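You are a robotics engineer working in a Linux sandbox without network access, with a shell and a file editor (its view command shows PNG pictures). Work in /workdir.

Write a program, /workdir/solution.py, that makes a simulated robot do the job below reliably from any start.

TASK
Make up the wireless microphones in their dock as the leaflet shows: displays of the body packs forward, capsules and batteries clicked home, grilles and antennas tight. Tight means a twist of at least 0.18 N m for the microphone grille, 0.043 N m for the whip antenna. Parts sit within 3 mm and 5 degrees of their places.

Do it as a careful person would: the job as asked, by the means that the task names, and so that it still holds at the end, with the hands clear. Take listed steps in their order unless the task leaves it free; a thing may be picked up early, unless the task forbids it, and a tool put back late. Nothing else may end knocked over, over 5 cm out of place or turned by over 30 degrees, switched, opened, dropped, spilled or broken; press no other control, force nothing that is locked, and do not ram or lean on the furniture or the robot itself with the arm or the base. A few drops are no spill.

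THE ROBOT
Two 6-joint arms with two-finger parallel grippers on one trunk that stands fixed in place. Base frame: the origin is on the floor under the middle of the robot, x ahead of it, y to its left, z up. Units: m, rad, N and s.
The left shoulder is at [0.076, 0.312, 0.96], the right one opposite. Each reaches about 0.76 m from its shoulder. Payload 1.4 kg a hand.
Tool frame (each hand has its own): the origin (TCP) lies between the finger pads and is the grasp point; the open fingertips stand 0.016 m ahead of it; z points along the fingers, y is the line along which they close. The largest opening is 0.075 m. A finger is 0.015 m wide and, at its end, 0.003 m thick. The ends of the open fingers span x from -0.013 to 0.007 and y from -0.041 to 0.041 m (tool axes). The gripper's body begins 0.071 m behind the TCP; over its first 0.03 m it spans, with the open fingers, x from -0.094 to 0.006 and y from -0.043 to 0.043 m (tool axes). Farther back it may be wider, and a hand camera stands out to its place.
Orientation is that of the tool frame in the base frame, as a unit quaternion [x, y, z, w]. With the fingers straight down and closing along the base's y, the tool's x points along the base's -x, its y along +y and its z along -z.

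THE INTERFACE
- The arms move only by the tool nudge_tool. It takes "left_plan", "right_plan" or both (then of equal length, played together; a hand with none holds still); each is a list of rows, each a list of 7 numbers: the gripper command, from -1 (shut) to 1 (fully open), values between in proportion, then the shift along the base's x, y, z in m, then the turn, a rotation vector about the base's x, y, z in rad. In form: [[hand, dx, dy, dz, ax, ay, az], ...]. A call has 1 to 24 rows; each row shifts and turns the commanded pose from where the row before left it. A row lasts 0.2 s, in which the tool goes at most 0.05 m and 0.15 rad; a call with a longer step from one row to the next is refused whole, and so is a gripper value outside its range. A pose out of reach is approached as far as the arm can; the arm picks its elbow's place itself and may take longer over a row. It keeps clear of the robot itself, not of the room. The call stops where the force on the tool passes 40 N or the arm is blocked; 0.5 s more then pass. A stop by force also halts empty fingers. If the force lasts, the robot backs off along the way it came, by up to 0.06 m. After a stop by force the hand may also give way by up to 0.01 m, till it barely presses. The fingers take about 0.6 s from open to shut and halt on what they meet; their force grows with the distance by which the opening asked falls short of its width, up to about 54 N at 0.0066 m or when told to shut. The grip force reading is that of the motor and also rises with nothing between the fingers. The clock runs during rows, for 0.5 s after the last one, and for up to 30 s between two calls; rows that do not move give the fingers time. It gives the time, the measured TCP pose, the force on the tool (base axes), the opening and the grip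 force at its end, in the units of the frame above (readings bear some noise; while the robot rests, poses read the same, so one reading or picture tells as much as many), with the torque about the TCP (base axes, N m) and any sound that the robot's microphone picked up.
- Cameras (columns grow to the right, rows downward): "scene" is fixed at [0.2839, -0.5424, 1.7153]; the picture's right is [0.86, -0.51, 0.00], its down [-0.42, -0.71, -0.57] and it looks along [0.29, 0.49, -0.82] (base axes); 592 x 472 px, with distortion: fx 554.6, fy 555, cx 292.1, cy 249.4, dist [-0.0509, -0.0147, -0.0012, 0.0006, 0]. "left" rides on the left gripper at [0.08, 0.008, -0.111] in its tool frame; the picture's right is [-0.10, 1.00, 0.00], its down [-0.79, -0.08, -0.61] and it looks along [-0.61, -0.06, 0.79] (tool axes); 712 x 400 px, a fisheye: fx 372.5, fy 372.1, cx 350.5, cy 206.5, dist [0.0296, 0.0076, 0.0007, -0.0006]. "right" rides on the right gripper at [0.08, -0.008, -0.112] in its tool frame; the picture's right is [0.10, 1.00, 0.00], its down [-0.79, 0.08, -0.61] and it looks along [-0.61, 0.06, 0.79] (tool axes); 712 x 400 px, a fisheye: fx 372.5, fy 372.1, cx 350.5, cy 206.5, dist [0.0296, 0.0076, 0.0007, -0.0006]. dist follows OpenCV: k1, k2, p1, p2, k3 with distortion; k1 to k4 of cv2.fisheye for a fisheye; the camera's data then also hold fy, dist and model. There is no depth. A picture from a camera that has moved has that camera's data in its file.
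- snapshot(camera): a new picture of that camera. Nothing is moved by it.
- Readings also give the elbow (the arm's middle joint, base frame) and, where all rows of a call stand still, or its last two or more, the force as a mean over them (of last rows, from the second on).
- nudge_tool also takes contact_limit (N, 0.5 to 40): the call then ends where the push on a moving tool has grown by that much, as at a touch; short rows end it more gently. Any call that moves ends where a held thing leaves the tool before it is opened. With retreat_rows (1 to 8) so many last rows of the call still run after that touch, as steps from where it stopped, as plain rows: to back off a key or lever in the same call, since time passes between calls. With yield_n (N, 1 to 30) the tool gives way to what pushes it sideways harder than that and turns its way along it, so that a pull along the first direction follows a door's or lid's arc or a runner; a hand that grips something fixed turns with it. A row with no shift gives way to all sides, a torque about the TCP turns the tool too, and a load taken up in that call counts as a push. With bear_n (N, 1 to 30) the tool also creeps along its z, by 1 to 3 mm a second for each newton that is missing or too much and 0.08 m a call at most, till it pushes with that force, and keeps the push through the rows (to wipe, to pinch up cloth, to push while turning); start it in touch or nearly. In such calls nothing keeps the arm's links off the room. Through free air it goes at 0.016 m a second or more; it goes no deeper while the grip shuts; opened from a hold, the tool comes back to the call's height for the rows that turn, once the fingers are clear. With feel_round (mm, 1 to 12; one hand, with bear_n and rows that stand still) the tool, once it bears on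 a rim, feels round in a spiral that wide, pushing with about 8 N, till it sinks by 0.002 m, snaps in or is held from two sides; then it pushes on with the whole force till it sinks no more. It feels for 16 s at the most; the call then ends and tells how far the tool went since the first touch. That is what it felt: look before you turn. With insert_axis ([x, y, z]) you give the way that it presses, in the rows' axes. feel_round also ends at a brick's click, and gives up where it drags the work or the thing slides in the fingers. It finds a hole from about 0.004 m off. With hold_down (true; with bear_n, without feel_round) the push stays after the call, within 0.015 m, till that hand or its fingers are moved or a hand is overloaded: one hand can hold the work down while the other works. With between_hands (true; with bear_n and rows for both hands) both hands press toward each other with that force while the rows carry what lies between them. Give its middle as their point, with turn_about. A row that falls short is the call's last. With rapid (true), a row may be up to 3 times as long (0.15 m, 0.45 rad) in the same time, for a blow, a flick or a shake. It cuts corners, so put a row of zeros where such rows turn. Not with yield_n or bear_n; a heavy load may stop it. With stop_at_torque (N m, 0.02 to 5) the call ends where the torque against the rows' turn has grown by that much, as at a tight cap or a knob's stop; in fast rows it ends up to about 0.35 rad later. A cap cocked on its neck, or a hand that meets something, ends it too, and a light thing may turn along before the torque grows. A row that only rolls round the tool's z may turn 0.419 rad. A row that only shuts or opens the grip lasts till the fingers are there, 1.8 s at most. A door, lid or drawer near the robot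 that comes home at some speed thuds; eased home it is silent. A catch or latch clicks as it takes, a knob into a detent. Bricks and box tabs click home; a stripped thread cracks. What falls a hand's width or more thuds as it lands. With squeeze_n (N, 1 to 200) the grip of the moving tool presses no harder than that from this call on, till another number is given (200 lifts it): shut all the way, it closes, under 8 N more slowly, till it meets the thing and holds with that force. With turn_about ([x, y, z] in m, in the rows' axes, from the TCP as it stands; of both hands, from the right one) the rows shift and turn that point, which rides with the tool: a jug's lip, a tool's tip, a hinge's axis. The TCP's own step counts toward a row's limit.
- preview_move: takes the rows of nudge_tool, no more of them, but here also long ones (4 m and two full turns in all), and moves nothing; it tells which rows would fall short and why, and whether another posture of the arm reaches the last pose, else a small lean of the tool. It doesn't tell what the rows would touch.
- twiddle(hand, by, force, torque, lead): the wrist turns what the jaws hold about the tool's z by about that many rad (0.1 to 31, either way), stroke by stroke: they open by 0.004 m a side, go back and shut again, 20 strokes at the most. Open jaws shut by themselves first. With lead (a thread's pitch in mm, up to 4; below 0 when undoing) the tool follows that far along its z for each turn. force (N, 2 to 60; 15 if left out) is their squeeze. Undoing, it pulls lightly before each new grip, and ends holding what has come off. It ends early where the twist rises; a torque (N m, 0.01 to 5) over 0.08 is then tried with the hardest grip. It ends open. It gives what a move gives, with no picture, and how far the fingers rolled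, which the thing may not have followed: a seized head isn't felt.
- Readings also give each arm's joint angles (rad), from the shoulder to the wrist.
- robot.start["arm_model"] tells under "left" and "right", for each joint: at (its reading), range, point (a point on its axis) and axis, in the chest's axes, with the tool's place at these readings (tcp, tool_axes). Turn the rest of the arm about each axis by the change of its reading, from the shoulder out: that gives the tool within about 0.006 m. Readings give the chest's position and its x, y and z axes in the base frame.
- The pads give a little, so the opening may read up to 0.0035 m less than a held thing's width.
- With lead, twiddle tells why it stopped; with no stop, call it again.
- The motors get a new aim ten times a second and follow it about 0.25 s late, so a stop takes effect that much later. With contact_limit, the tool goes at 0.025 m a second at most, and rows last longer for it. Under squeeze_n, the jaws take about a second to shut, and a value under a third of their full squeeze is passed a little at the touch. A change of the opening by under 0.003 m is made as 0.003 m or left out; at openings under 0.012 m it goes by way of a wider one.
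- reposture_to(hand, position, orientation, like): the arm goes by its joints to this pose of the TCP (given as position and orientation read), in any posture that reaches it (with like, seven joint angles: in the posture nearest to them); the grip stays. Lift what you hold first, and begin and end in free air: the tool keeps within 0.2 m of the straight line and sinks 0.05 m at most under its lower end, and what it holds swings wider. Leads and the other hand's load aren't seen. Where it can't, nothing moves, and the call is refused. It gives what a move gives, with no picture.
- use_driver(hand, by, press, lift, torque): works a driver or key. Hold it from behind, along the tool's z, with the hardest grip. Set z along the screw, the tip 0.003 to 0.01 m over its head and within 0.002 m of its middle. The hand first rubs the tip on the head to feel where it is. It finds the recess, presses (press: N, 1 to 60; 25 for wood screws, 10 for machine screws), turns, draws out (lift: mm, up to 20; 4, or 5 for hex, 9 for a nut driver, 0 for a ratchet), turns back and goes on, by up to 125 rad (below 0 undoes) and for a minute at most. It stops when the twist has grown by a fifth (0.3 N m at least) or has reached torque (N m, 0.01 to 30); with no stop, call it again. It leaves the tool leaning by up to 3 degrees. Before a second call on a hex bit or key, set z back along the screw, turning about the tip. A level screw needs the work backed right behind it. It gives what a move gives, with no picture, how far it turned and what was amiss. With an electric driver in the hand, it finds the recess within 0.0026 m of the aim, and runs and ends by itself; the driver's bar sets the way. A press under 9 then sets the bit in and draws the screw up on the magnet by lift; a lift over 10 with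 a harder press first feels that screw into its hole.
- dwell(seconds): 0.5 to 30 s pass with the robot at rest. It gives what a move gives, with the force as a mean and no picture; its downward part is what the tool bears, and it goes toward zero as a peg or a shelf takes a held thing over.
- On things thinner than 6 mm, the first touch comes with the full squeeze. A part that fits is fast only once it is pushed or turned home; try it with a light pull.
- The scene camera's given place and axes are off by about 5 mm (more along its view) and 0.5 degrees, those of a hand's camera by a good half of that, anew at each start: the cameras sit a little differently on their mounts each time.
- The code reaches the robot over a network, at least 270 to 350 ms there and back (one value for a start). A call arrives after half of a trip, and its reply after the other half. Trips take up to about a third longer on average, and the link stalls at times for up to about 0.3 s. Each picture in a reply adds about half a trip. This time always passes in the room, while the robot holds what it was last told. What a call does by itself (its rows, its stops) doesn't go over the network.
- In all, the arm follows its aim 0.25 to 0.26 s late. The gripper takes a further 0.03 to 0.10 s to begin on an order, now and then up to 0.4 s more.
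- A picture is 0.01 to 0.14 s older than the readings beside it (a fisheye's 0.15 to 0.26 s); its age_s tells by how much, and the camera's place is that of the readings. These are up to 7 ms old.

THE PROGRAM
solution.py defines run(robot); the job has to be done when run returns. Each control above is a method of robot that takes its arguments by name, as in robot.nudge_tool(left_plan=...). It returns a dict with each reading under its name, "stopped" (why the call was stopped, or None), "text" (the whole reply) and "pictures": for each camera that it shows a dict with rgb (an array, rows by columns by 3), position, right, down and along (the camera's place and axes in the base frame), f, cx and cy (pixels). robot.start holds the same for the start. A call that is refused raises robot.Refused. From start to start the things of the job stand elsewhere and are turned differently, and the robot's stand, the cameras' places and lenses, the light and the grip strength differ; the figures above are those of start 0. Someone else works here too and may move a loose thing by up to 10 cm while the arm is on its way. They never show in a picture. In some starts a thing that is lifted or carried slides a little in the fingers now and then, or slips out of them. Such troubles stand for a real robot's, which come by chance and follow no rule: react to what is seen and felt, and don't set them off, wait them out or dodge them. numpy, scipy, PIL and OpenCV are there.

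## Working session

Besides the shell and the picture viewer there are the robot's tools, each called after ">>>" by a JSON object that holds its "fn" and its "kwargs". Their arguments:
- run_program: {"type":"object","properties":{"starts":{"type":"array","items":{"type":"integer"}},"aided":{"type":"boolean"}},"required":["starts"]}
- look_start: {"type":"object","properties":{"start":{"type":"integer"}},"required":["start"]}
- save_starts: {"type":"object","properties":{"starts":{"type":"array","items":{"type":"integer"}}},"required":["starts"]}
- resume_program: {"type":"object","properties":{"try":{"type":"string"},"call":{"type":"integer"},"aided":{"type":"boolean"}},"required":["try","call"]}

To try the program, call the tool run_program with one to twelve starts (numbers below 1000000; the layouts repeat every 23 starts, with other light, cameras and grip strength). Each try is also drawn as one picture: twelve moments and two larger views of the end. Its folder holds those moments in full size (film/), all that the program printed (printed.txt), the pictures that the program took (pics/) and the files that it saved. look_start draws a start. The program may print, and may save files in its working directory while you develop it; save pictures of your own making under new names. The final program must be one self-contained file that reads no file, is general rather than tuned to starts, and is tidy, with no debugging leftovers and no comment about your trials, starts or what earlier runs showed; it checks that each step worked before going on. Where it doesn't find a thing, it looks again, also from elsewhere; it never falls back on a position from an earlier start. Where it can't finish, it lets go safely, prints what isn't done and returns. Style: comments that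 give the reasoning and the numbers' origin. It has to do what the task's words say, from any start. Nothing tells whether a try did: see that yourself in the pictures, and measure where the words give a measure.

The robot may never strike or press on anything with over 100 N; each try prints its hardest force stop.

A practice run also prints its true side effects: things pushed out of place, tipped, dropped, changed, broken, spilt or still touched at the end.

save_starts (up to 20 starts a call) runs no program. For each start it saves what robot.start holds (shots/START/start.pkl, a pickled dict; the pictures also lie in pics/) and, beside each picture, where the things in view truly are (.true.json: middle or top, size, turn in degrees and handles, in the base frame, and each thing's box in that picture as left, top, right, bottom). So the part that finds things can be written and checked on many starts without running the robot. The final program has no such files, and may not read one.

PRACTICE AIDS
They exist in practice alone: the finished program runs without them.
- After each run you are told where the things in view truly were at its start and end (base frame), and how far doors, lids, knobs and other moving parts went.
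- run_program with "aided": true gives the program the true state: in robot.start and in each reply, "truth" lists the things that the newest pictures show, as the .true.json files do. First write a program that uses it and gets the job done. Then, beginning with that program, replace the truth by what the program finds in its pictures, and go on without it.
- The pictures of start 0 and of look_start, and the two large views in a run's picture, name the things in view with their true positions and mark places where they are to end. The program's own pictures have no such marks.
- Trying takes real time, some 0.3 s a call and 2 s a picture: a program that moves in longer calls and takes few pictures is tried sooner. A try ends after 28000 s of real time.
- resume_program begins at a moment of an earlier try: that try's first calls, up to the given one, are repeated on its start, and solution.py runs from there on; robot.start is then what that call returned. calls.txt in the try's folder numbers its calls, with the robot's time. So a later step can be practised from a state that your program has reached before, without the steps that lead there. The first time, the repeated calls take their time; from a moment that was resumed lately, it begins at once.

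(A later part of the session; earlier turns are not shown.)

```bash
cd /workdir && for d in runs/054_*; do echo "${d: -3}: $(grep -v '^   \|^  legs\|^==\|^CHECK' $d/dbg.txt | cut -c1-110 | tr '\n' ';')"; done; cat dev/dry.py | head -80
```

```text
115: 
116: CH1 handle: the handle is not where it was thought to be;CH2 handle: the handle is not where it was thought to be;CH2 grille: a pose is out of reach of the right arm;CH4 beige pack: the right arm was stopped: stopped in row 1 (right hand): the force on the tool passed its lim;
117: CH2 handle: the left arm was stopped: stopped in row 3 (left hand): the held thing left the tool; the commande;the handle slipped out of the left hand;  drag red ring 13 0.08 [inf 1.2 1.1 1.1 1.1 1.1 1.1 1.5];  drag red ring 3 0.08 [];  drag red ring 3 0.14 [];  drag red ring 3 0.08 [];  drag red ring 3 0.14 [];  drag red ring 4 0.08 [];  drag red ring 4 0.14 [];  drag red ring 4 0.08 [];  drag red ring 4 0.14 [];  drag red ring 5 0.08 [];  drag red ring 5 0.14 [];  drag red ring 3 0.08 [];  drag red ring 3 0.14 [];  drag red ring 5 0.08 [];  drag red ring 5 0.14 [];  drag red ring 2 0.08 [];  drag red ring 2 0.14 [];  drag red ring 4 0.08 [];  drag red ring 4 0.14 [];  drag red ring 2 0.08 [];  drag red ring 2 0.14 [];  drag red ring 2 0.08 [];  drag red ring 2 0.14 [];  drag red ring 2 0.08 [];  drag red ring 2 0.14 [];  drag dock 3 0.04 [inf inf inf inf inf inf inf inf inf inf inf inf inf inf inf inf inf inf inf inf inf inf in;  drag red ring 4 0.08 [3.8];  drag red ring 6 0.08 [];  drag red ring 6 0.14 [];  drag red ring 8 0.08 [];  drag red ring 8 0.14 [];  drag dock 3 0.07 [inf inf inf inf 8.8 inf inf];  drag left tilt 40 roll -23 [71. 18. 24.] [-18.1  67.6   0. ] dock(590 60 765 y-90 t0);  drag red ring 8 0.08 [];  drag red ring 8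 0.14 [];  drag red ring 8 0.2 [];  drag red ring 8 0.26 [];  drag red ring 14 0.08 [inf inf 1.2 1.1 1.1 1.1 1.1 1.1 1.4];  drag red ring 1 0.08 [];  drag red ring 1 0.14 [];  drag red ring 1 0.08 [];  drag red ring 1 0.14 [];  drag red ring 1 0.08 [];  drag red ring 1 0.14 [];  drag red ring 1 0.08 [];  drag red ring 1 0.14 [];  drag red ring 1 0.08 [];  drag red ring 1 0.14 [];  drag red ring 1 0.08 [];  drag red ring 1 0.14 [];  drag red ring 2 0.08 [2.6];  drag red ring 2 0.08 [2.7];  drag red ring 2 0.08 [1.5];  drag red ring 6 0.08 [1.5 1.1 1.2];  drag red ring 7 0.08 [inf 1.4 1.1 1.2];  drag red ring 7 0.08 [inf 1.4 1.1 1.2];  drag red ring 7 0.08 [];  drag red ring 7 0.14 [];  drag red ring 7 0.08 [];  drag red ring 7 0.14 [];  drag red ring 3 0.08 [];  drag red ring 3 0.14 [];  drag red ring 5 0.08 [];  drag red ring 5 0.14 [];  drag dock 4 0.04 [inf inf inf inf inf inf 7.6 7.7 6.5 6.1 6.1 6.1 inf inf inf inf inf inf inf inf inf inf in;  drag left tilt 40 roll -19 [153.7  18.   24. ] [20.  34.6  0. ] dock(568 150 765 y-95 t0);  drag red ring 8 0.08 [];  drag red ring 8 0.14 [];  drag red ring 8 0.2 [];  drag red ring 8 0.26 [];  drag red ring 14 0.08 [inf inf 1.2 1.1 1.2 1.2 1.1 1.1 1.5];  drag red ring 1 0.08 [];  drag red ring 1 0.14 [];  drag red ring 1 0.08 [];  drag red ring 1 0.14 [];  drag red ring 1 0.08 [];  drag red ring 1 0.14 [];  drag red ring 1 0.08 [];  drag red ring 1 0.14 [];  drag red ring 1 0.08 [];  drag red ring 1 0.14 [];  drag red ring 1 0.08 [];  drag red ring 1 0.14 [];  drag red ring 2 0.08 [2.8];  drag red ring 2 0.08 [2.9];  drag red ring 2 0.08 [1.5];  drag red ring 5 0.08 [1.5 1.1 1.2];  drag red ring 6 0.08 [inf 1.4 1.1 1.2];  drag red ring 7 0.08 [inf 1.4 1.1 1.2];  drag red ring 7 0.08 [];  drag red ring 7 0.14 [];  drag red ring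 7 0.08 [];  drag red ring 7 0.14 [];  drag red ring 3 0.08 [];  drag red ring 3 0.14 [];  drag red ring 5 0.08 [];  drag red ring 5 0.14 [];  drag dock 4 0.04 [inf inf inf inf inf inf 7.8 7.9 6.5 6.1 6.1 6.1 inf inf inf inf inf inf inf inf inf inf in;  drag left tilt 40 roll -20 [153.7  18.   24. ] [20.  34.6  0. ] dock(568 150 765 y-95 t0);  drag red ring 5 0.08 [3.1 1.1 1.1 1.2 1.2];  drag right tilt 56 roll -100 [-11.3   9.9  16.8] [-69.3 -40.    0. ] red ri(718 11 748 y158 t0);  relocate black pack [] 2.0 right 20.0 8 0;CH1 red ring: the red ring is not where it was thought to be;CH1 grille: the handle is not where it was thought to be;
118: CH2 handle: the left arm was stopped: it fell short;the left arm would come too near the robot itself;  relocate beige pack [] 2.1 right 20.0 10 0;
119: CH1 grille: the left arm was stopped: stopped in row 16 (left hand): the held thing left the tool; the command;CH1 grille: the left arm was stopped: stopped in row 19 (left hand): the held thing left the tool; the command;CH1 grille: the CH1 grille did not come tight;  drag dock 2 0.04 [inf inf inf inf inf inf inf inf inf inf inf inf inf inf inf inf inf inf inf inf inf inf in;  drag dock 2 0.07 [inf inf inf inf inf inf inf inf inf inf inf inf inf inf inf inf inf inf inf inf inf inf in;  drag dock 2 0.1 [inf inf inf 2.2 inf 2.1 inf 1.9 3.6 1.8 4.4 2.4 inf inf inf inf inf inf inf 2.  inf 1.9 inf;  drag left tilt 20 roll -3 [34. 37. 24.] [-96.6  25.9   0. ] dock(565 293 765 y9 t0);
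121: CH2 capsule: the left arm would come too near the robot itself;CH3 battery: the left arm would come too near the robot itself;
123: CH1 capsule: the capsule is not where it was thought to be;CH1 grille: the right arm was stopped: stopped in row 4 (right hand): the held thing left the tool; the comman;the grille slipped out of the right hand;CH1 grille: the grille is not where it was thought to be;CH1 grille: the grille is not where it was thought to be;CH1 grille: the grille is not where it was thought to be;CH2 grille: the grille is gone from its place;CH2 grille: the grille is not where it was thought to be;CH2 grille: the grille is not where it was thought to be;CH2 grille: the grille is not where it was thought to be;CH2 grille: the grille is not where it was thought to be;CH2 grille: the grille is not where it was thought to be;CH2 grille: the grille is not where it was thought to be;CH2 grille: the grille is not where it was thought to be;CH2 grille: the grille is not where it was thought to be;CH2 grille: the grille is not where it was thought to be;CH2 grille: the grille is not where it was thought to be;CH2 grille: the grille is not where it was thought to be;CH2 grille: the grille is not where it was thought to be;CH2 grille: the grille is not where it was thought to be;CH2 grille: the grille is gone from its place;CH2 grille: the grille is not where it was thought to be;not done: CH2 grille;
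124: CH1 handle: the left arm was stopped: it fell short;
125:   relocate beige pack [] 2.2 right 20.0 10 0;
126: CH2 grille: the CH2 grille did not come tight;CH4 beige pack: a pose is out of reach of the right arm;CH4 beige pack: the right arm was stopped: stopped in row 6 (right hand): the held thing left the tool; the co;the beige pack slipped out of the right hand;
128: CH1 handle: the left arm was stopped: it fell short;the left arm would come too near the robot itself;CH1 capsule: the capsule is not where it was thought to be;CH3 antenna: the CH3 antenna did not come tight;
135: 
# kinematic dry run of the whole job from a surveyed state: python3 dev/dry.py [-v] [-fP] layouts...
import os; os.environ['OPENBLAS_NUM_THREADS']='1'
from fnd import *
import traceback
STARTS={n%23:n for n in (23,24,25,26,27,28,30,31,32,33,34,50,52,58,59,60,61,62,64,65,66,67,68,40)}
class DryRobot:
    class Refused(Exception): pass
    def __init__(s,start): s.start,s.n,s.t,s.truth,s.looks=start,0,0.,None,0
def surveyed(L):
    """A job whose world is the replayed survey of layout L."""
    p=f'/workdir/dev/cache/{L}.pkl'
    if not os.path.exists(p):
        if L==17: w=World(Fake(17)); w.bare=pickle.load(open('/workdir/dev/cache/16.pkl','rb'))[3]
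        else: w=replay(STARTS[L])
        things_from_truth(w,w.robot.truth) if w.lost else None
        for t in w.all(ANTENNA): t.parent or t.rest_on(w.all(HOLDER)[0],inverse(w.all(HOLDER)[0].T)@t.T,RESTING)
        st=dict(w.robot.start); st.pop('truth',None)
        pickle.dump((st,w.estimate.x,w.estimate.cov,w.bare,[(t.name,t.T,t.parent is not None) for t in w.things],[(a.base.T,) for a in w.arms]),open(p,'wb'))
    st,x,cov,bare,things,_=pickle.load(open(p,'rb')); job=Job(DryRobot(st)); w=job.world; w.bare=bare
    n=next(i for i in range(len(x)) if i==np.r_[np.arange(len(x))[w.arms[1].play]].max())+1
    w.estimate.x[:n]=x[:n]
    for name,T,on in sorted(things,key=lambda t:t[2]):
        t=next(t for t in w.lost if t.name==name); w.lost.remove(t); w.things.append(t); t.grain=0
        H=w.all(HOLDER)[0] if on else None
        t.rest_on(H,inverse(H.T)@T if on else T,RESTING)
    for a in w.arms: a.set_read(tool_at(a.side,a.home)); a.q=a.goal=a.command=a.home; a.aim=a.read
    w.all(DOCK)[0].seat=job.dock; job.dock.done=True
    return job,w
def seat_it(w,seat,thing):
    thing.seat=seat; thing.rest_on(seat.below.part,seat.home,seat.fit.play); seat.done=True
S=type('S',(),dict(w=None,p=0,rng=None,log=[],hidden={},v=False))
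def note(*a,**k):
    s=' '.join(map(str,a))
    if S.v: print(s) if not s.startswith(('   stroke sq','   hop','   set in','   lowered','   seen','   creep','   result','CHECK')) else 0
    elif (not s.startswith((' ','==','CHECK')) or s.startswith(('  relocate','  drag l','  drag rig'))) and s not in S.log: S.log.append(s[:24] if 'reloc' in s else s)
def d_look(w,arm=None):
    w.robot.t+=1.5; w.robot.n+=1; w.robot.looks+=1
    view=w.view=View(arm.lens if arm else w.robot.start['pictures']['scene'],(arm.camera if arm else w.scene).T)
    for t,T in list(S.hidden.items()):
        if view.shows(view.project(T[:3,3])) and arm:
            del S.hidden[t]
            if t in w.lost: w.lost.remove(t); w.things.append(t)
            t.rest_on(None,T,RESTING)
    return {t:(50,.9) for t in w.things if w.in_view(view,t)}
def d_play(a,rows,**o): a.robot.t+=.2*len(rows)+.9*(len(rows)//24+1); a.robot.n+=len(rows)//24+1
def put(a,q): a.q=a.goal=np.array(q); a.read=tool_at(a.side,a.q)
def d_follow(a,path,speed=1.,push=None,free=True,rest=0):
    P=np.vstack([a.q,path]); d_play(a,a.rows(path,speed,push)); w=S.w
    if free:
        fine=np.vstack([np.linspace(p,q,int(abs(q-p).max()/.03)+2) for p,q in zip(P,P[1:])])
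        r=np.concatenate([w.room(a,fine[k:k+100],a.width) for k in range(0,len(fine),100)])
        if r.min()<min(-.002,r[0]-.001): 
            q=fine[r.argmin()][None]; who=max([None]+w.things,key=lambda t:w.room(a,q,a.width,instead={t:None})[0])
            note('HIT %s %.0f at %d/%d in %s'%(who and who.name,r.min()*1e3,r.argmin(),len(r),'<'.join('%s'%f.name for f in traceback.extract_stack()[-2:-6:-1])))
    put(a,path[-1])
    if a.load and len(P)>1 and abs(P[-1]-P[0]).max()>.3 and S.rng.random()<S.p and not a.load.seat:
        t=a.load; c=w.places(t); T=c[S.rng.integers(len(c))]; S.hidden[t]=T; a.width=0; note('(slip %s)'%t.name)
    elif free and S.rng.random()<S.p/30: note('(held back)'); raise Trouble('injected')
def d_trim(a,change): d_play(a,[0,0]); put(a,a.q+change)
def d_open(a,width): a.grip=float(np.clip(2*width/WIDEST-1,-1,1)); a.width=min(width,WIDEST); d_play(a,[0]*3); a.torque=np.zeros(3); a.partner.torque=np.zeros(3)
def d_shut(a,sq): a.grip=-1.; a.width=a.width if a.load else 0; d_play(a,[0]*6)
def d_grip(h,a,t,width,sq,excess=0):
    a.shut(sq); a.width=width-.002; a.torque=np.array([0,0,.05+.4*(sq>20)])
def d_press(h,a,tool,point): a.robot.t+=15; put(a,a.joints(tool)); return True
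def stub():
    G['print']=note; G['checkpoint']=lambda *a:0
    World.look=d_look; Arm.follow,Arm.trim,Arm.open_to,Arm.shut,Arm.play_rows=d_follow,d_trim,d_open,d_shut,d_play
    Hands.grip=d_grip; Fitter.press=d_press
if __name__=='__main__':
    stub(); S.v='-v' in sys.argv; S.p=next((float(a[2:]) for a in sys.argv if a.startswith('-f')),0)
    first=next((int(a[2:]) for a in sys.argv if a.startswith('-s')),0)
    for L in (int(a) for a in sys.argv[1:] if a[0]!='-'):
        job,w=surveyed(L); S.w,S.log,S.hidden,S.rng=w,[],{},np.random.default_rng(L+int(S.p*1000)); t0=time.process_time()
        for seat in job.seats[1:first]: seat_it(w,seat,min(job.loose(seat),key=lambda t:np.linalg.norm(t.middle-seat.at(0)[:3,3])))
        try: job.work()
        except Exception: S.log.append('CRASH '+" ; ".join(l.strip() for l in traceback.format_exc().splitlines() if "^^" not in l)[-500:])
        print('L%d cpu %.0f t %.0f looks %d:'%(L,time.process_time()-t0,w.robot.t,w.robot.looks),' | '.join(S.log),flush=True)
```

```bash
cd /workdir && export OPENBLAS_NUM_THREADS=1 PYTHONPATH=$PYTHONPATH:dev; cat > dev/t55.py <<'E'
# can each fallen pose be brought to its seat? t55.py L..
from dry import *
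stub()
for L in map(int,sys.argv[1:]):
    job,w=surveyed(L); S.w,S.log,S.hidden,S.rng=w,[],{},np.random.default_rng(L); out=[]
    for k,seat in enumerate(job.seats[1:]):
        t=min(job.loose(seat),key=lambda t:np.linalg.norm(t.middle-seat.at(0)[:3,3]))
        if k%2==0:
            t.fell=True; c=w.places(t)
            for j,rest in enumerate(RESTS.get(t.shape,[])[:1]+FALLS.get(t.shape,[])):
                r=''
                for _ in range(3):
                    T=resting(t.shape,rest,c[S.rng.integers(len(c))][:3,3],S.rng.uniform(0,6.28)); t.rest_on(None,T,RESTING)
                    legs=job.plan(t,seat); r+=str(len(legs)) if legs else '-'
                out.append('%s%d:%s'%(t.name[:5],j,r))
        seat_it(w,seat,t)
    print(L,' '.join(out),flush=True)
E
(timeout 560 python3 dev/t55.py 1 8 > /tmp/a0 2>&1 &  timeout 560 python3 dev/t55.py 6 13 > /tmp/a1 2>&1; wait); cat /tmp/a0 /tmp/a1
```

```text
(no output)
```

```bash
cd /workdir && export OPENBLAS_NUM_THREADS=1 PYTHONPATH=$PYTHONPATH:dev; sed -i "s/out.append('%s%d:%s'%(t.name\[:5\],j,r))/print('%s%d:%s(%.0f)'%(t.name[:5],j,r,time.process_time()),end=' ',flush=True)/" dev/t55.py; (nohup python3 dev/t55.py 1 > /tmp/a0 2>&1 &) ; (nohup python3 dev/t55.py 6 > /tmp/a1 2>&1 &); cat dev/res.py; grep -n "CHECKPOINT\|^==" runs/054_start123*/dbg.txt | sed -n 14,40p | tr '\n' ' '; sleep 500; echo; cat /tmp/a0; echo; cat /tmp/a1
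```

```text
def run(robot):
    robot = Spy(robot); job = restore(robot, '052_start94', 199); CAP[0] = 1400; job.world.arms[0].time = 0
    for i in (3,): job.attend_to(job.seats[i])
    builtins.print('t=%.0f' % job.world.robot.t, [s.name for s in job.seats if s.done])
169:== CH2 capsule  t=648 210:CHECKPOINT 442 211:== CH1 grille  t=809 221:== CH1 grille  t=846 227:== CH1 grille  t=879 233:== CH1 grille  t=914 239:== CH1 grille  t=946 291:CHECKPOINT 751 292:== CH2 grille  t=1409 296:== CH2 grille  t=1431 302:== CH2 grille  t=1465 308:== CH2 grille  t=1500 314:== CH2 grille  t=1532 320:== CH2 grille  t=1566 326:== CH2 grille  t=1600 332:== CH2 grille  t=1636 342:== CH3 black pack  t=1690 377:CHECKPOINT 944 378:== CH4 beige pack  t=1815 417:CHECKPOINT 998 418:== CH3 antenna  t=1926 458:CHECKPOINT 1178 459:== CH4 antenna  t=2285 499:CHECKPOINT 1345 500:== CH3 battery  t=2641 535:CHECKPOINT 1424 536:== CH4 battery  t=2796 
handl0:221(15) red r0:111(21) capsu0:111(57) capsu1:--2(159) grill0:2-1(180) grill1:---(210) black0:1--(223) black1:22-(239) black2:22-(256) black3:---(276) anten0:2-2(314) batte0:211(371) 
handl0:211(12) red r0:-11(21) capsu0:111(55) capsu1:---(157) grill0:212(177) grill1:---(209) black0:-22(235) black1:212(254) black2:--2(271) black3:---(284) anten0:122(318) batte0:111(360) 
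```

```bash
cd /workdir && cat /tmp/a0; echo; cat /tmp/a1; echo; for f in $(grep -l "left the tool" runs/04[0-9]*/dbg.txt runs/05*/dbg.txt); do grep -h "^   \[.*left the tool" $f | sed "s|^|${f:5:12}|" | cut -c1-60; done; python3 dev/t24.py 054_start123 448 460 | cut -c1-220
```

```text
handl0:221(15) red r0:111(21) capsu0:111(57) capsu1:--2(159) grill0:2-1(180) grill1:---(210) black0:1--(223) black1:22-(239) black2:22-(256) black3:---(276) anten0:2-2(314) batte0:211(371) 
handl0:211(12) red r0:-11(21) capsu0:111(55) capsu1:---(157) grill0:212(177) grill1:---(209) black0:-22(235) black1:212(254) black2:--2(271) black3:---(284) anten0:122(318) batte0:111(360) 
043_start74/   [1668] stopped in row 22 (right hand): the he
043_start75/   [1783] heard: thud, thud, thud | stopped in r
046_start77/   [545] stopped in row 14 (left hand): the held
046_start79/   [56] stopped in row 5 (left hand): the held t
050_start102   [1610] stopped in row 3 (right hand): the hel
050_start95/   [331] stopped in row 3 (right hand): the held
050_start95/   [3275] stopped in row 12 (left hand): the hel
051_start96/   [158] stopped in row 4 (right hand): the held
052_start96/   [49] stopped in row 3 (left hand): the held t
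052_start96/   [277] stopped in row 4 (left hand): the held 
054_start117   [122] stopped in row 3 (left hand): the held 
054_start119   [614] stopped in row 16 (left hand): the held
054_start119   [656] stopped in row 19 (left hand): the held
054_start123   [460] stopped in row 4 (right hand): the held
054_start126   [1014] heard: thud | stopped in row 6 (right 
449 r 15 g0.68 w63.5 p [456.  49. 812.] q [ 73.  66. 200. -53.  -7.  16.] lead [  0.   8. -11.   3.   4.  -1.] F [-4. -3.  2.]   
450 look 105 right
452 r 4 g0.68 w63.5 p [482.  66. 790.] q [ 72.  80. 184. -51.  -7.  16.] lead [-5.  9. -6.  8.  7. -0.] F [-5. -3.  3.]   
453 r 1 g0.68 w63.5 p [484.  64. 790.] q [ 72.  81. 184. -51.  -6.  16.] lead [-5.  8. -6. 11.  4.  1.] F [-3. -2.  1.]   
454 look 106 right
455 r 2 g0.68 w63.5 p [498.  74. 778.] q [ 71.  88. 175. -49.  -6.  16.] lead [-4. 11. -8. 11.  4.  2.] F [-3. -2.  2.]   
456 r 3 g-1.00 w47.2 p [498.  74. 778.] q [ 71.  88. 175. -49.  -6.  16.] lead [-4. 10. -8. 11.  4.  1.] F [-3. -2.  2.]   
457 r 3 g-1.00 w47.2 p [500.  75. 809.] q [ 71.  81. 174. -41.  -6.  16.] lead [ -3. -23.  -0.   6.   4.   2.] F [ 0.  1. -2.]   
458 look 107 right
460 r 16 g-1.00 w0.0 p [504.  67. 914.] q [ 70.  56. 181. -39.  -6.  15.] lead [0. 0. 0. 0. 0. 0.] F [-0. -0.  0.] stopped in row 4 (right hand): the held thing left the tool; the commanded pose is now the measured one  
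```

```bash
cd /workdir && export OPENBLAS_NUM_THREADS=1 PYTHONPATH=$PYTHONPATH:dev; pkill -f t55.py; cat src/h_making_way.py
```

```text
# ----------------------------------------------------------------------------
# Making way, where no grasp brings a part to its seat
# ----------------------------------------------------------------------------
FINGERTIP = np.array([1.5, 0, 16.5]) * MM
HOLLOWS = {DOCK: [brick((x - 33.5, x + 33.5), (y - 12.5, y + 16.4), (10, 99), HOLE) for x, y in POCKETS],
           **dict.fromkeys(RINGS, [tube(13.5, -99, 99, HOLE)])}
PART_PULLS, DOCK_PULLS = (0.08, 0.14, 0.2, 0.26), (0.04, 0.07, 0.1, 0.14)
SQUARE = [{}, {'gap': RELEASE_GAP}]
SKEWED = [{'gap': 26 * MM, 'skews': np.array([-30, -15, 15, 30]) * DEG}]  # more askew, the jaws squeeze a part out
# The walls beside and behind the dock's pockets: their middles (x, y), the way that they run, and their thickness.
WALLS = ((71, 10, 90, 15), (153.7, 10, 90, 16.5), (30, 37, 0, 25.5), (112, 37, 0, 25.5))
# A way to take hold of a thing for sliding it: `hitch` is the point of the thing that follows the hand, if that
# moves at an angle to the fingers that is within `angles`.
Hold = namedtuple('Hold', 'cost arm tool width hitch angles')


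def trailed(thing, hitch, pull):
    """How a thing moves when a point of it is pulled along. The dock's far end follows that point as a trailer does."""
    move, tail = np.eye(4), place(thing.T, (-0.14, 0, 0))
    for k in range(8):
        at = hitch + pull * k / 8
        lever = (at - place(move, tail)) * [1, 1, 0]
        turn = np.cross(lever, pull / 8)[2] / (lever @ lever) * (thing.shape is DOCK)
        move = shift(at + pull / 8) @ rot_z(turn) @ shift(-at) @ move
    return move


def pinches(dock):
    """Sets of (tool poses, costs, width, hitch, angles) in which the jaws stand astride a wall of the dock."""
    tilt, turn, aside, depth = (a.ravel() for a in np.meshgrid(
        np.r_[-60:61:10] * DEG, [0, np.pi], np.r_[-16, -8:9:4, 16] * MM, np.r_[13, 17, 22] * MM))
    for x, y, way, thickness in WALLS:
        wall = dock.T @ shift(x * MM, y * MM, DOCK_TOP * MM) @ rot_z(way * DEG)
        tools = wall @ rot_z(turn) @ shift(aside, 0, -depth) @ leaning(0, tilt) @ shift(-FINGERTIP)
        yield tools, 20 * np.abs(aside) - 100 * depth, thickness * MM, wall[:3, 3], (0, 180)


def hooks(thing, arm):
    """Likewise for the shut fingertips behind a thing or on its top, which draw it toward the wrist.

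    From inside a ring they can only push it: drawn by its near rim, it rears up. Rolled on its side, the hand
    keeps its camera off the table and so reaches farther than for a grasp.
    """
    hitch = np.r_[thing.middle[:2], place(thing.T, thing.shape.skin)[:, 2].max()]
    behind = (np.r_[15 if thing.shape in RINGS else -9:70:6], np.r_[-5, 4, 6, 9, 15], (160, 180))
    for beyonds, depths, angles in [behind] + [(np.r_[0, 7], np.r_[4, 6, 9], (0, 65))] * (thing.shape in RINGS):
        tilt, roll, beyond, depth = (a.ravel() for a in np.meshgrid(
            np.r_[0:50:15, 50:74:3] * DEG, np.r_[-90, -60, 0, 60, 90] * DEG, beyonds * MM, depths * MM))
        for heading in np.arctan2(*(hitch - BASE[arm.side])[1::-1]) + np.arange(-60, 61, 20) * DEG:
            tools = shift(hitch) @ rot_z(heading) @ shift(beyond, 0, -depth) @ leaning(0, tilt) @ rot_z(roll) @ shift(-FINGERTIP)
            yield tools, tilt + 20 * np.abs(beyond) - 200 * depth, 0.0, hitch, angles


class Mover(Fitter):
    def relocate(self, thing, spots, distance, kinds=SQUARE + SKEWED):
        """Put a loose thing down so far from these spots, by one of these kinds of grasp. Gives whether it could be."""
        world = self.world
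        places = [T for T in world.places(thing) if np.linalg.norm((T[:3, 3] - spots)[:, :2], axis=1).min() > distance]
        stops = [Station(world, thing, shift(0, 0, 5 * MM) @ T, toll=toll_for(thing, T)) for T in places]
        for options in kinds * bool(stops):
            start = Station(world, thing, thing.T, **options).check()
            while (cost := start.best() + start.grasps.cost + [stop.best() for stop in stops]).min() < NO:
                s, a, g = np.unravel_index(cost.argmin(), cost.shape)
                if stops[s].checked:
                    print('  relocate', thing.name, list(options), '%.1f' % cost.min(), world.arms[a].side, TILTS[g % len(TILTS)] / DEG, g // len(TILTS), start.cost[a, :, g].argmin())  # DEV
                    self.pick(world.arms[a], thing, start, g)
                    self.set_aside(world.arms[a], places)
                    return True
                stops[s].check()
        return False

    def move_blocker(self, thing, seat, shapes):
        """Put aside one of the fewest parts of these shapes that keep a thing from its seat. Gives whether there was one."""
        def works_without(parts):
            with self.world.supposing(dict.fromkeys(parts)):
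                return self.plan(thing, seat)

        def distance(part):
            return np.linalg.norm(part.middle - spots, axis=1).min()

        spots = np.array([thing.middle, seat.at(0)[:3, 3]])
        parts = [t for t in self.world.things if t.loose and t.shape in shapes and t is not thing and distance(t) < 0.3]
        if not works_without(parts):
            return False
        for part in sorted(parts, key=distance, reverse=True):
            if len(parts) > 1 and works_without(set(parts) - {part}):
                parts.remove(part)
        return any(self.clear_up(part) or self.relocate(part, spots, 0.22) for part in parts)

    def holds(self, thing):
        """The ways to take hold of a thing for sliding it, the best first."""
        world, found = self.world, []

        def room(arm, q, opening):
            points, thick = world.skin(arm, arm.frames(q), opening)
            points = place(inverse(thing.T), points)
            own = np.max([thing.shape.distance(points)] + [-hollow.distance(points) for hollow in HOLLOWS.get(thing.shape, [])], 0)
            others = world.room(arm, q, opening, instead={thing: None}, low=True, partner=(arm.partner.home, WIDEST))
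            return np.minimum((own - thick).min(1), others)

        for arm in world.arms:
            for tools, cost, width, hitch, angles in pinches(thing) if thing.shape is DOCK else hooks(thing, arm):
                q = arm.joints(tools)
                cost = cost + strain(q)
                usable = np.nonzero(cost < NO)[0]
                if len(usable):
                    cost[usable[room(arm, q[usable], width and width + RELEASE_GAP) < (width and MM)]] = NO
                if cost.min() < NO:
                    found.append(Hold(cost.min(), arm, tools[cost.argmin()], width, tuple(hitch), angles))
        return sorted(found, key=lambda hold: hold.cost)

    def plan_drag(self, thing, outlook, lengths):
        """The best (outlook, hold, pull) among the shortest pulls that make `outlook()` finite."""
        world, holds = self.world, self.holds(thing)
        others = [(t.shape, t.T) for t in world.things if t.root is not thing]
        table = CELLS[world.bare][:, :2]

        def suits(hold, pull, moves):
            if not hold.angles[0] <= angle_between(pull, hold.tool[:3, 2] * [1, 1, 0]) / DEG <= hold.angles[1]:
                return False
            for move in moves[::2]:
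                q = hold.arm.joints(shift(0, 0, np.array([0, 0.04])) @ move @ hold.tool)
                with world.supposing({thing: move @ thing.T}):
                    if strain(q).max() == NO or world.room(hold.arm, q, hold.width, instead={thing: None}, low=True,
                                                           partner=(hold.arm.partner.home, WIDEST)).min() < 0:
                        return False
            return True

        for length in lengths:
            plans = []
            for angle, hitch in product(np.arange(0, 360, 15) * DEG, dict.fromkeys(hold.hitch for hold in holds)):
                pull = length * rot_z(angle)[:3, 0]
                moves = np.array([trailed(thing, hitch, share * pull) for share in np.linspace(0, 1, 9)])
                room = nearest(place(moves @ thing.T, thing.shape.skin), np.zeros(len(thing.shape.skin)), others)
                if room.min() < min(room[0] - MM, 0.008) or not inside(table, place(moves[-1], thing.middle)[:2], 0.05):
                    continue
                if hold := next((hold for hold in holds if hold.hitch == hitch and suits(hold, pull, moves)), None):
                    with world.supposing({thing: moves[-1] @ thing.T}):
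                        plans.append((outlook(), hold, pull))
            best = min(plans, key=lambda plan: plan[0], default=(NO, None, None))
            holds and print('  drag', thing.name, len(holds), length, np.array([plan[0] for plan in plans]))  # DEV
            if best[0] < NO:
                break
        return best

    def draw(self, thing, hold, pull):
        """Draw a thing along, in short steps. The soft arm would lag behind, so what each step misses by is made up for by a force.

        The dock's feet cling to the table harder than the wrist can pull, so the end that is held is raised a little.
        On a small part, the fingertips bear down.
        """
        def tool(distance, rise):
            return shift(0, 0, rise) @ trailed(thing, hold.hitch, distance * along) @ hold.tool

        def bear(T, forces):
            arm.follow([arm.joints(T)] * len(forces), speed=0.25, free=False, push=[(f, place(T, FINGERTIP)) for f in forces])
            return place(T, FINGERTIP) - place(arm.T, FINGERTIP)

        arm, along, done, stalls = hold.arm, unit(pull), 0.0, 0
        force, most, rise = (3 * UP, 16, 10 * MM) if hold.width else (-1.2 * UP, 3, 0)
        try:
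            for _ in range(70):
                if joint_room(arm.joints(tool(done + 8 * MM, np.array([0, rise])))).min() < 0:
                    break
                miss = bear(tool(done + 8 * MM, rise), [force]) * [1, 1, bool(rise)]
                print('   draw %.0f' % (done * 1e3), force, miss * 1e3, arm.force, gap(arm.T, arm.tool(arm.goal))[3:] * 1e3)  # DEV
                done += 8 * MM - miss @ along
                stalls += np.linalg.norm(force) > 0.99 * most and miss @ along > 6 * MM
                # Slack, and the give of the links, take up a centimetre or two.
                if done > np.linalg.norm(pull) + 0.015 or stalls > 3 or arm.width < hold.width - 5 * MM:
                    break
                give = arm.give_at(place(arm.T, FINGERTIP)) + MM * np.eye(3)
                force = force + 0.6 * (np.linalg.solve(give, miss) if rise else miss / (along @ give @ along))
                force *= min(most / np.linalg.norm(force), 1)
            done -= (force @ along + 2) * MM
            bear(tool(done, 0), [share * force for share in (0.6, 0.3, 0)])
        finally:
            thing.move_to(trailed(thing, hold.hitch, done * along) @ thing.T)
            thing.grain, thing.fell = np.inf, True
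            thing.shake(10)
            arm.allow_for_strain()

    def drag(self, thing, outlook, lengths):
        """Slide a thing over the table to where `outlook()` is least. Gives whether there was a way to."""
        cost, hold, pull = self.plan_drag(thing, outlook, lengths)
        if cost == NO:
            return False
        arm, planned = hold.arm, thing.T
        print('  drag', arm.side, 'tilt %.0f' % (np.arccos(-hold.tool[2, 2]) / DEG), 'roll %.0f' % (arm.joints(hold.tool)[5] / DEG), place(inverse(thing.T) @ hold.tool, FINGERTIP) * 1e3, pull * 1e3, tr(self.world, thing))  # DEV
        self.park(arm.partner)
        arm.open_to(hold.width and hold.width + RELEASE_GAP)
        self.travel(arm, arm.joints(shift(0, 0, 0.04) @ hold.tool))
        for lift in (0.03, 0.024) if hold.width else (0.02, 0.012):
            self.expect(arm, thing)
            since = thing.T @ inverse(planned) if hold.width else shift(thing.middle - place(planned, thing.shape.centre))
            arm.go(shift(0, 0, lift) @ since @ hold.tool, within=1.5 * MM, point=FINGERTIP)
        arm.follow(arm.line(since @ hold.tool), speed=0.25, free=False)
        try:
            if hold.width:
                self.grip(arm, thing, hold.width, FULL_SQUEEZE, 5 * MM)
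            self.draw(thing, hold._replace(tool=since @ hold.tool, hitch=place(since, hold.hitch)), pull)
        finally:
            if hold.width:
                arm.open_to(hold.width + RELEASE_GAP)
            self.withdraw(arm, shift(0, 0, 0.04) @ arm.T)
        arm.open_to(0.05)
        print('   thought', thing.middle * 1e3)  # DEV
        self.clear_up(thing)
        print('   now', thing.middle * 1e3, tr(self.world, thing))  # DEV
        return True

    def make_way(self, things, seat):
        """Move a part that stands in the way, else one of the things itself, else the dock. Gives whether anything was done."""
        world, dock = self.world, seat.base.root

        def grasp_cost(thing):
            return min(Station(world, thing, thing.T, **options).check().cost.min() + toll
                       for options, toll in ((SQUARE[0], 0), (SKEWED[0], 2)))

        def drag_cost(thing):
            cost = grasp_cost(thing)
            return cost if cost < NO else 5 + self.plan_drag(thing, partial(grasp_cost, thing), PART_PULLS[:2])[0]

        def dock_is_in_the_way(thing):
            with world.supposing({t: None for t in world.things if t.root is dock}):
                return drag_cost(thing) < NO

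        # An antenna is hard to take up from the table, so it leaves its holder only as the last resort.
        remedies = (lambda thing: self.move_blocker(thing, seat, set(GRASPS) - {ANTENNA}),
                    lambda thing: self.relocate(thing, thing.middle[None], 0.1, SQUARE),
                    lambda thing: self.drag(thing, partial(grasp_cost, thing), PART_PULLS),
                    lambda thing: self.relocate(thing, thing.middle[None], 0.1, SKEWED),
                    lambda thing: dock_is_in_the_way(thing) and self.drag(dock, partial(drag_cost, thing), DOCK_PULLS),
                    lambda thing: self.move_blocker(thing, seat, GRASPS))
        return any(remedy(thing) for remedy in remedies for thing in things if thing.loose)
```

```bash
cd /workdir && export OPENBLAS_NUM_THREADS=1 PYTHONPATH=$PYTHONPATH:dev; cat > dev/t57.py <<'E'
# which grasps (family row: tilts) does a pose on a bare table allow? t57.py
from dry import *
stub(); job,w=surveyed(1); S.w=w
def show(shape,rest,label):
    t=w.all(shape)[0]; keep=w.things; w.things=[t]; best=np.inf
    for r in (.3,.4,.5):
      for h in ([0] if abs(rest[2,2])>.9 and shape in ROUND else [0,np.pi]):
        T=resting(shape,rest,(.06+r,.3),h); t.rest_on(None,T,RESTING); best=np.minimum(best,Station(w,t,T).check().best()[0])
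    w.things=keep; ok=(best<NO).reshape(-1,len(TILTS))
    def rng(v):
        v=np.sort(np.rint(v/DEG).astype(int)); return ' '.join('%d..%d'%(x[0],x[-1]) for x in np.split(v,np.nonzero(np.diff(v)>16)[0]+1) if len(x))
    print(label,' | '.join('%d: %s'%(k,rng(TILTS[o])) for k,o in enumerate(ok) if o.any()))
show(GRILLE,upside_down(GRILLE),'gr ud'); show(GRILLE,lying(23.6),'gr ly'); show(GRILLE,lying(17,.2),'gr fa')
show(CAPSULE,upside_down(CAPSULE),'ca ud'); show(CAPSULE,lying(10),'ca ly')
for k,r in enumerate([UPRIGHT]+FALLEN_PACK): show(BLACK_PACK,r,'pack%d'%k)
E
python3 dev/t57.py
```

```text
gr ud 0: -165..-127 150..180 | 1: -165..-127 150..180
gr ly 0: -105..-37 70..135 | 1: -105..-37 70..135
gr fa 0: -90..-30 55..127 | 1: -90..-30 55..127
ca ud 1: -165..-165 -135..-135 165..180 | 2: -165..-135 150..180 | 5: -165..-135 165..180
ca ly 1: -90..-90 90..90 | 2: -105..-45 70..135 | 4: -90..-90 90..90 | 5: -105..-45 70..135 | 7: -90..-90 90..90 | 8: -105..-45 70..135 | 9: -165..-135 -37..45 150..180 | 10: -165..-135 -37..45 150..180
pack0 0: -60..45 | 1: -60..45 | 2: -60..45 | 3: -60..45 | 4: -60..45 | 5: -60..45 | 6: -60..45 | 7: -53..45 | 8: -15..65 | 9: -15..70 | 10: -15..65 | 11: -15..70
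pack1 1: -105..-75 -45..-45 | 3: -105..-75 -45..-45 | 5: 75..110 135..135 | 7: 75..110 135..135
pack2 1: 70..135 | 3: 70..135 | 5: -105..-37 | 7: -105..-37
pack3 8: 70..135 | 9: 70..135 | 10: -105..-37 | 11: -105..-37
pack4 8: -105..-37 | 9: -105..-37 | 10: 70..135 | 11: 70..135
```

```bash
cd /workdir && export OPENBLAS_NUM_THREADS=1 PYTHONPATH=$PYTHONPATH:dev; cat > /tmp/e.py <<'E'
from ed import *
edit('src/b_shapes.py',('''ROUND = (HANDLE,''','''# So near the table the hand can tilt through 75 degrees only. A part on its head is let go short of lying, and tips over.
TIPPING = {CAPSULE: [lying(18, -20 * DEG)], GRILLE: [lying(35.5, -20 * DEG), lying(17, 0.2)]}
ROUND = (HANDLE,'''))
edit('src/e_world.py',('''        # A grille that has fallen on its head can only be righted by way of its side.
        rests, poses = RESTS.get(shape, [UPRIGHT]) + FALLS[GRILLE][:shape is GRILLE and thing.fell], []
''','''        rests, poses = RESTS.get(shape, [UPRIGHT]) + TIPPING.get(shape, []) * int(thing.T[2, 2] < -0.3), []
'''))
edit('src/f_plan.py',('''A battery on its end tips easily, and a grille on its side rolls."""
    return 1.2 + 2.5 * (thing.shape is (BATTERY if T[2, 2] > 0.9 else GRILLE))''','''A battery that stands on its end tips easily."""
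    return 1.2 + 2.5 * (thing.shape is BATTERY and T[2, 2] > 0.9)'''))
edit('src/g_skills.py',('''        self.lower(arm, self.tool_for(arm, shift(0, 0, drop) @ T))
''','''        self.lower(arm, self.tool_for(arm, shift(0, 0, drop) @ T))
        if (shape := arm.load.shape) in TIPPING and T[2, 2] < -0.3:
            T = resting(shape, lying(shape.size[0] / 2 / MM), arm.load.middle, np.arctan2(T[1, 2], T[0, 2]))
'''))
E
python3 /tmp/e.py
cat > dev/t56.py <<'E'
# dry recovery from fallen poses: t56.py L seat:rest[,rest..] ..
from dry import *
stub(); L=int(sys.argv[1]); S.v='-v' in sys.argv
for arg in sys.argv[2:]:
  if ':' not in arg: continue
  k,js,n=arg.split(':'); k=int(k)
  for j in map(int,js.split(',')):
   for i in (range(int(n)) if n[0]!='#' else [int(n[1:])]):
    job,w=surveyed(L); S.w,S.log,S.hidden,S.rng=w,[],{},np.random.default_rng([L,k,j,i]); t0=time.process_time()
    for seat in job.seats[1:k]: seat_it(w,seat,min(job.loose(seat),key=lambda t:np.linalg.norm(t.middle-seat.at(0)[:3,3])))
    seat=job.seats[k]; ts=job.loose(seat); t=ts[0]; t.fell=True; rest=(RESTS.get(t.shape,[])[:1]+FALLS.get(t.shape,[]))[j]
    while True:
        T=resting(t.shape,rest,t.middle[:2]+S.rng.normal(size=2)*.04,S.rng.uniform(0,6.28)); P=place(T,t.shape.skin)
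        if nearest(P[None],np.zeros(len(P)),[(o.shape,o.T) for o in w.things if o is not t]).min()>.002: break
    t.rest_on(None,T,RESTING); out=np.arctan2(abs(t.middle[1])-.3,t.middle[0]-.06)*np.sign(t.middle[1]); d='r%.0f h%.0f'%(reach_to(t.middle)*100,wrap(np.arctan2(T[1,2],T[0,2])-out)/DEG)
    try: job.take_up(seat); r='ok'
    except Trouble as e: r='FAIL %s'%e
    print('L%d'%L,t.name[:5],j,i,d,r,'cpu %.0f t %.0f'%(time.process_time()-t0,w.robot.t),'|'.join(s[:22] for s in S.log),flush=True)
E
(nohup python3 dev/t56.py 1 8:1:3 6:1:2 10:0,1:4 12:0:4 > /tmp/a0 2>&1 &) ; (nohup python3 dev/t56.py 6 8:1,0:3 6:1:2 9:0,1,2,3:3 12:0:4 > /tmp/a1 2>&1 &); sleep 560; cat /tmp/a0 /tmp/a1
```

```text
L1 grill 1 0 r42 h-98 ok cpu 15 t 55 
L1 grill 1 1 r44 h-70 ok cpu 15 t 55 
L1 grill 1 2 r42 h117 ok cpu 14 t 55 
L1 capsu 1 0 r40 h-123 ok cpu 66 t 52 
L1 capsu 1 1 r38 h79 ok cpu 69 t 52 
L1 beige 0 0 r27 h145 ok cpu 20 t 69 
L1 beige 0 1 r29 h42 ok cpu 8 t 14 
L1 beige 0 2 r27 h-95 ok cpu 9 t 15 
L1 beige 0 3 r26 h101 ok cpu 8 t 15 
L1 beige 1 0 r26 h-21 ok cpu 18 t 58 
L1 beige 1 1 r26 h31 ok cpu 17 t 59 
L1 beige 1 2 r22 h22 ok cpu 16 t 58 
L1 beige 1 3 r27 h49 ok cpu 15 t 55 
L1 anten 0 0 r37 h-43 ok cpu 30 t 48 
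L1 anten 0 1 r25 h-66 ok cpu 9 t 15 
L1 anten 0 2 r37 h8 ok cpu 10 t 16 
L1 anten 0 3 r25 h-166 ok cpu 22 t 51 
L6 grill 1 0 r27 h-67 ok cpu 19 t 61 
L6 grill 1 1 r25 h157 ok cpu 16 t 66 
L6 grill 1 2 r38 h152 ok cpu 16 t 59 
L6 grill 0 0 r29 h173 ok cpu 2 t 19 
L6 grill 0 1 r34 h67 ok cpu 2 t 19 
L6 grill 0 2 r24 h166 ok cpu 24 t 103   drag left tilt 15 ro
L6 capsu 1 0 r29 h-180 ok cpu 69 t 56 
L6 capsu 1 1 r37 h30 ok cpu 68 t 56 
```

```bash
cd /workdir && export OPENBLAS_NUM_THREADS=1 PYTHONPATH=$PYTHONPATH:dev; ls -d runs/054_start123*; cat > dev/res.py <<'E'
def run(robot):
    robot = Spy(robot); job = restore(robot, '054_start123', 751); CAP[0] = 2300; job.world.arms[0].time = 0
    for i in (8,): job.attend_to(job.seats[i])
    builtins.print('t=%.0f' % job.world.robot.t, [s.name for s in job.seats if s.done])
E
dev/build.sh dev/res.py; python3 dev/lint.py; python3 dev/t47.py 054_start123 751 grille 140 141 142 143 2>&1 | tail -16 | cut -c1-150; tail -n +9 /tmp/a1
```

```text
runs/054_start123
   look 140 [756] left 1.6s poor:grille 68/0.58 ~grille
      True [ 693. -187.  926.] [0. 0. 1.] None
      True [593.  79. 770.] [ 0. -0. -1.] (np.float64(68.40945321420683), np.float64(0.5847145112350212))
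   look 141 [759] scene 2.2s  
      True [ 694. -187.  926.] [0. 0. 1.] (np.float64(14.554612795735855), np.float64(0.9089901641998764))
      True [593.  79. 770.] [ 0. -0. -1.] (np.float64(9.399999999999997), np.float64(0.8382978723404259))
   look 142 [762] left 1.4s poor:grille 66/0.58 
      True [ 694. -187.  926.] [0. 0. 1.] None
      True [593.  78. 770.] [ 0. -0. -1.] (np.float64(65.81775286225499), np.float64(0.5773518290654397))
   look 143 [770] right 0.5s poor:grille 90/0.53 
      True [ 694. -187.  926.] [0. 0. 1.] None
      True [590.  79. 770.] [ 0. -0. -1.] (np.float64(90.0), np.float64(0.5266666666666665))
```

>>> {"fn": "resume_program", "kwargs": {"try": "054_start123", "call": 751, "aided": true}}

```text
start 123: the program ran to its end; ended at 2120 s after 337 calls; force stops 0; side effects: none; picture: runs/055_start123/film.png
truly, at the start (base frame, m): charging dock middle [0.69, -0.066, 0.765], turned 95.0 degrees; microphone handle middle [0.677, 0.253, 0.758], turned -79.0 degrees; red channel ring middle [0.486, 0.202, 0.748], turned -66.0 degrees; microphone handle middle [0.518, 0.403, 0.758], turned -121.0 degrees; blue channel ring middle [0.411, 0.161, 0.748], turned 126.0 degrees; black body pack middle [0.643, -0.347, 0.786], turned -126.0 degrees; beige body pack middle [0.499, -0.093, 0.786], turned 14.0 degrees; microphone capsule middle [0.586, -0.07, 0.752], turned 9.0 degrees; microphone grille middle [0.635, 0.167, 0.77], turned 143.0 degrees; microphone capsule middle [0.411, -0.144, 0.752], turned -142.0 degrees; microphone grille middle [0.507, 0.075, 0.77], turned 93.0 degrees; whip antenna middle [0.48, -0.176, 0.788], turned -90.0 degrees; slim battery middle [0.567, -0.237, 0.749], turned -4.0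 degrees; whip antenna middle [0.48, -0.216, 0.788], turned -90.0 degrees; slim battery middle [0.4, -0.253, 0.749], turned 19.0 degrees; parts holder middle [0.48, -0.238, 0.75], turned -90.0 degrees
truly, at the end (base frame, m): charging dock middle [0.684, -0.065, 0.765], turned 93.0 degrees; microphone handle middle [0.683, -0.188, 0.834], turned 4.0 degrees; red channel ring middle [0.683, -0.187, 0.893], turned -35.0 degrees; microphone handle middle [0.678, -0.112, 0.834], turned -93.0 degrees; blue channel ring middle [0.678, -0.112, 0.893], turned 118.0 degrees; black body pack middle [0.643, -0.347, 0.786], turned -126.0 degrees; beige body pack middle [0.499, -0.093, 0.786], turned 14.0 degrees; microphone grille middle [0.683, -0.188, 0.927], turned 139.0 degrees; microphone grille middle [0.678, -0.112, 0.927], turned -151.0 degrees; whip antenna middle [0.48, -0.176, 0.788], turned -90.0 degrees; slim battery middle [0.567, -0.237, 0.749], turned -4.0 degrees; whip antenna middle [0.48, -0.216, 0.788], turned -90.0 degrees; slim battery middle [0.4, -0.253, 0.749], turned 19.0 degrees; parts holder middle [0.48, -0.238, 0.75], turned -90.0 degrees; leaflet middle [0.91, 0.142, 0.875], turned -94.0 degrees
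t=2119 ['the dock', 'CH1 handle', 'CH2 handle', 'CH1 red ring', 'CH2 blue ring', 'CH1 capsule', 'CH2 capsule', 'CH1 grille', 'CH2 grille']
```

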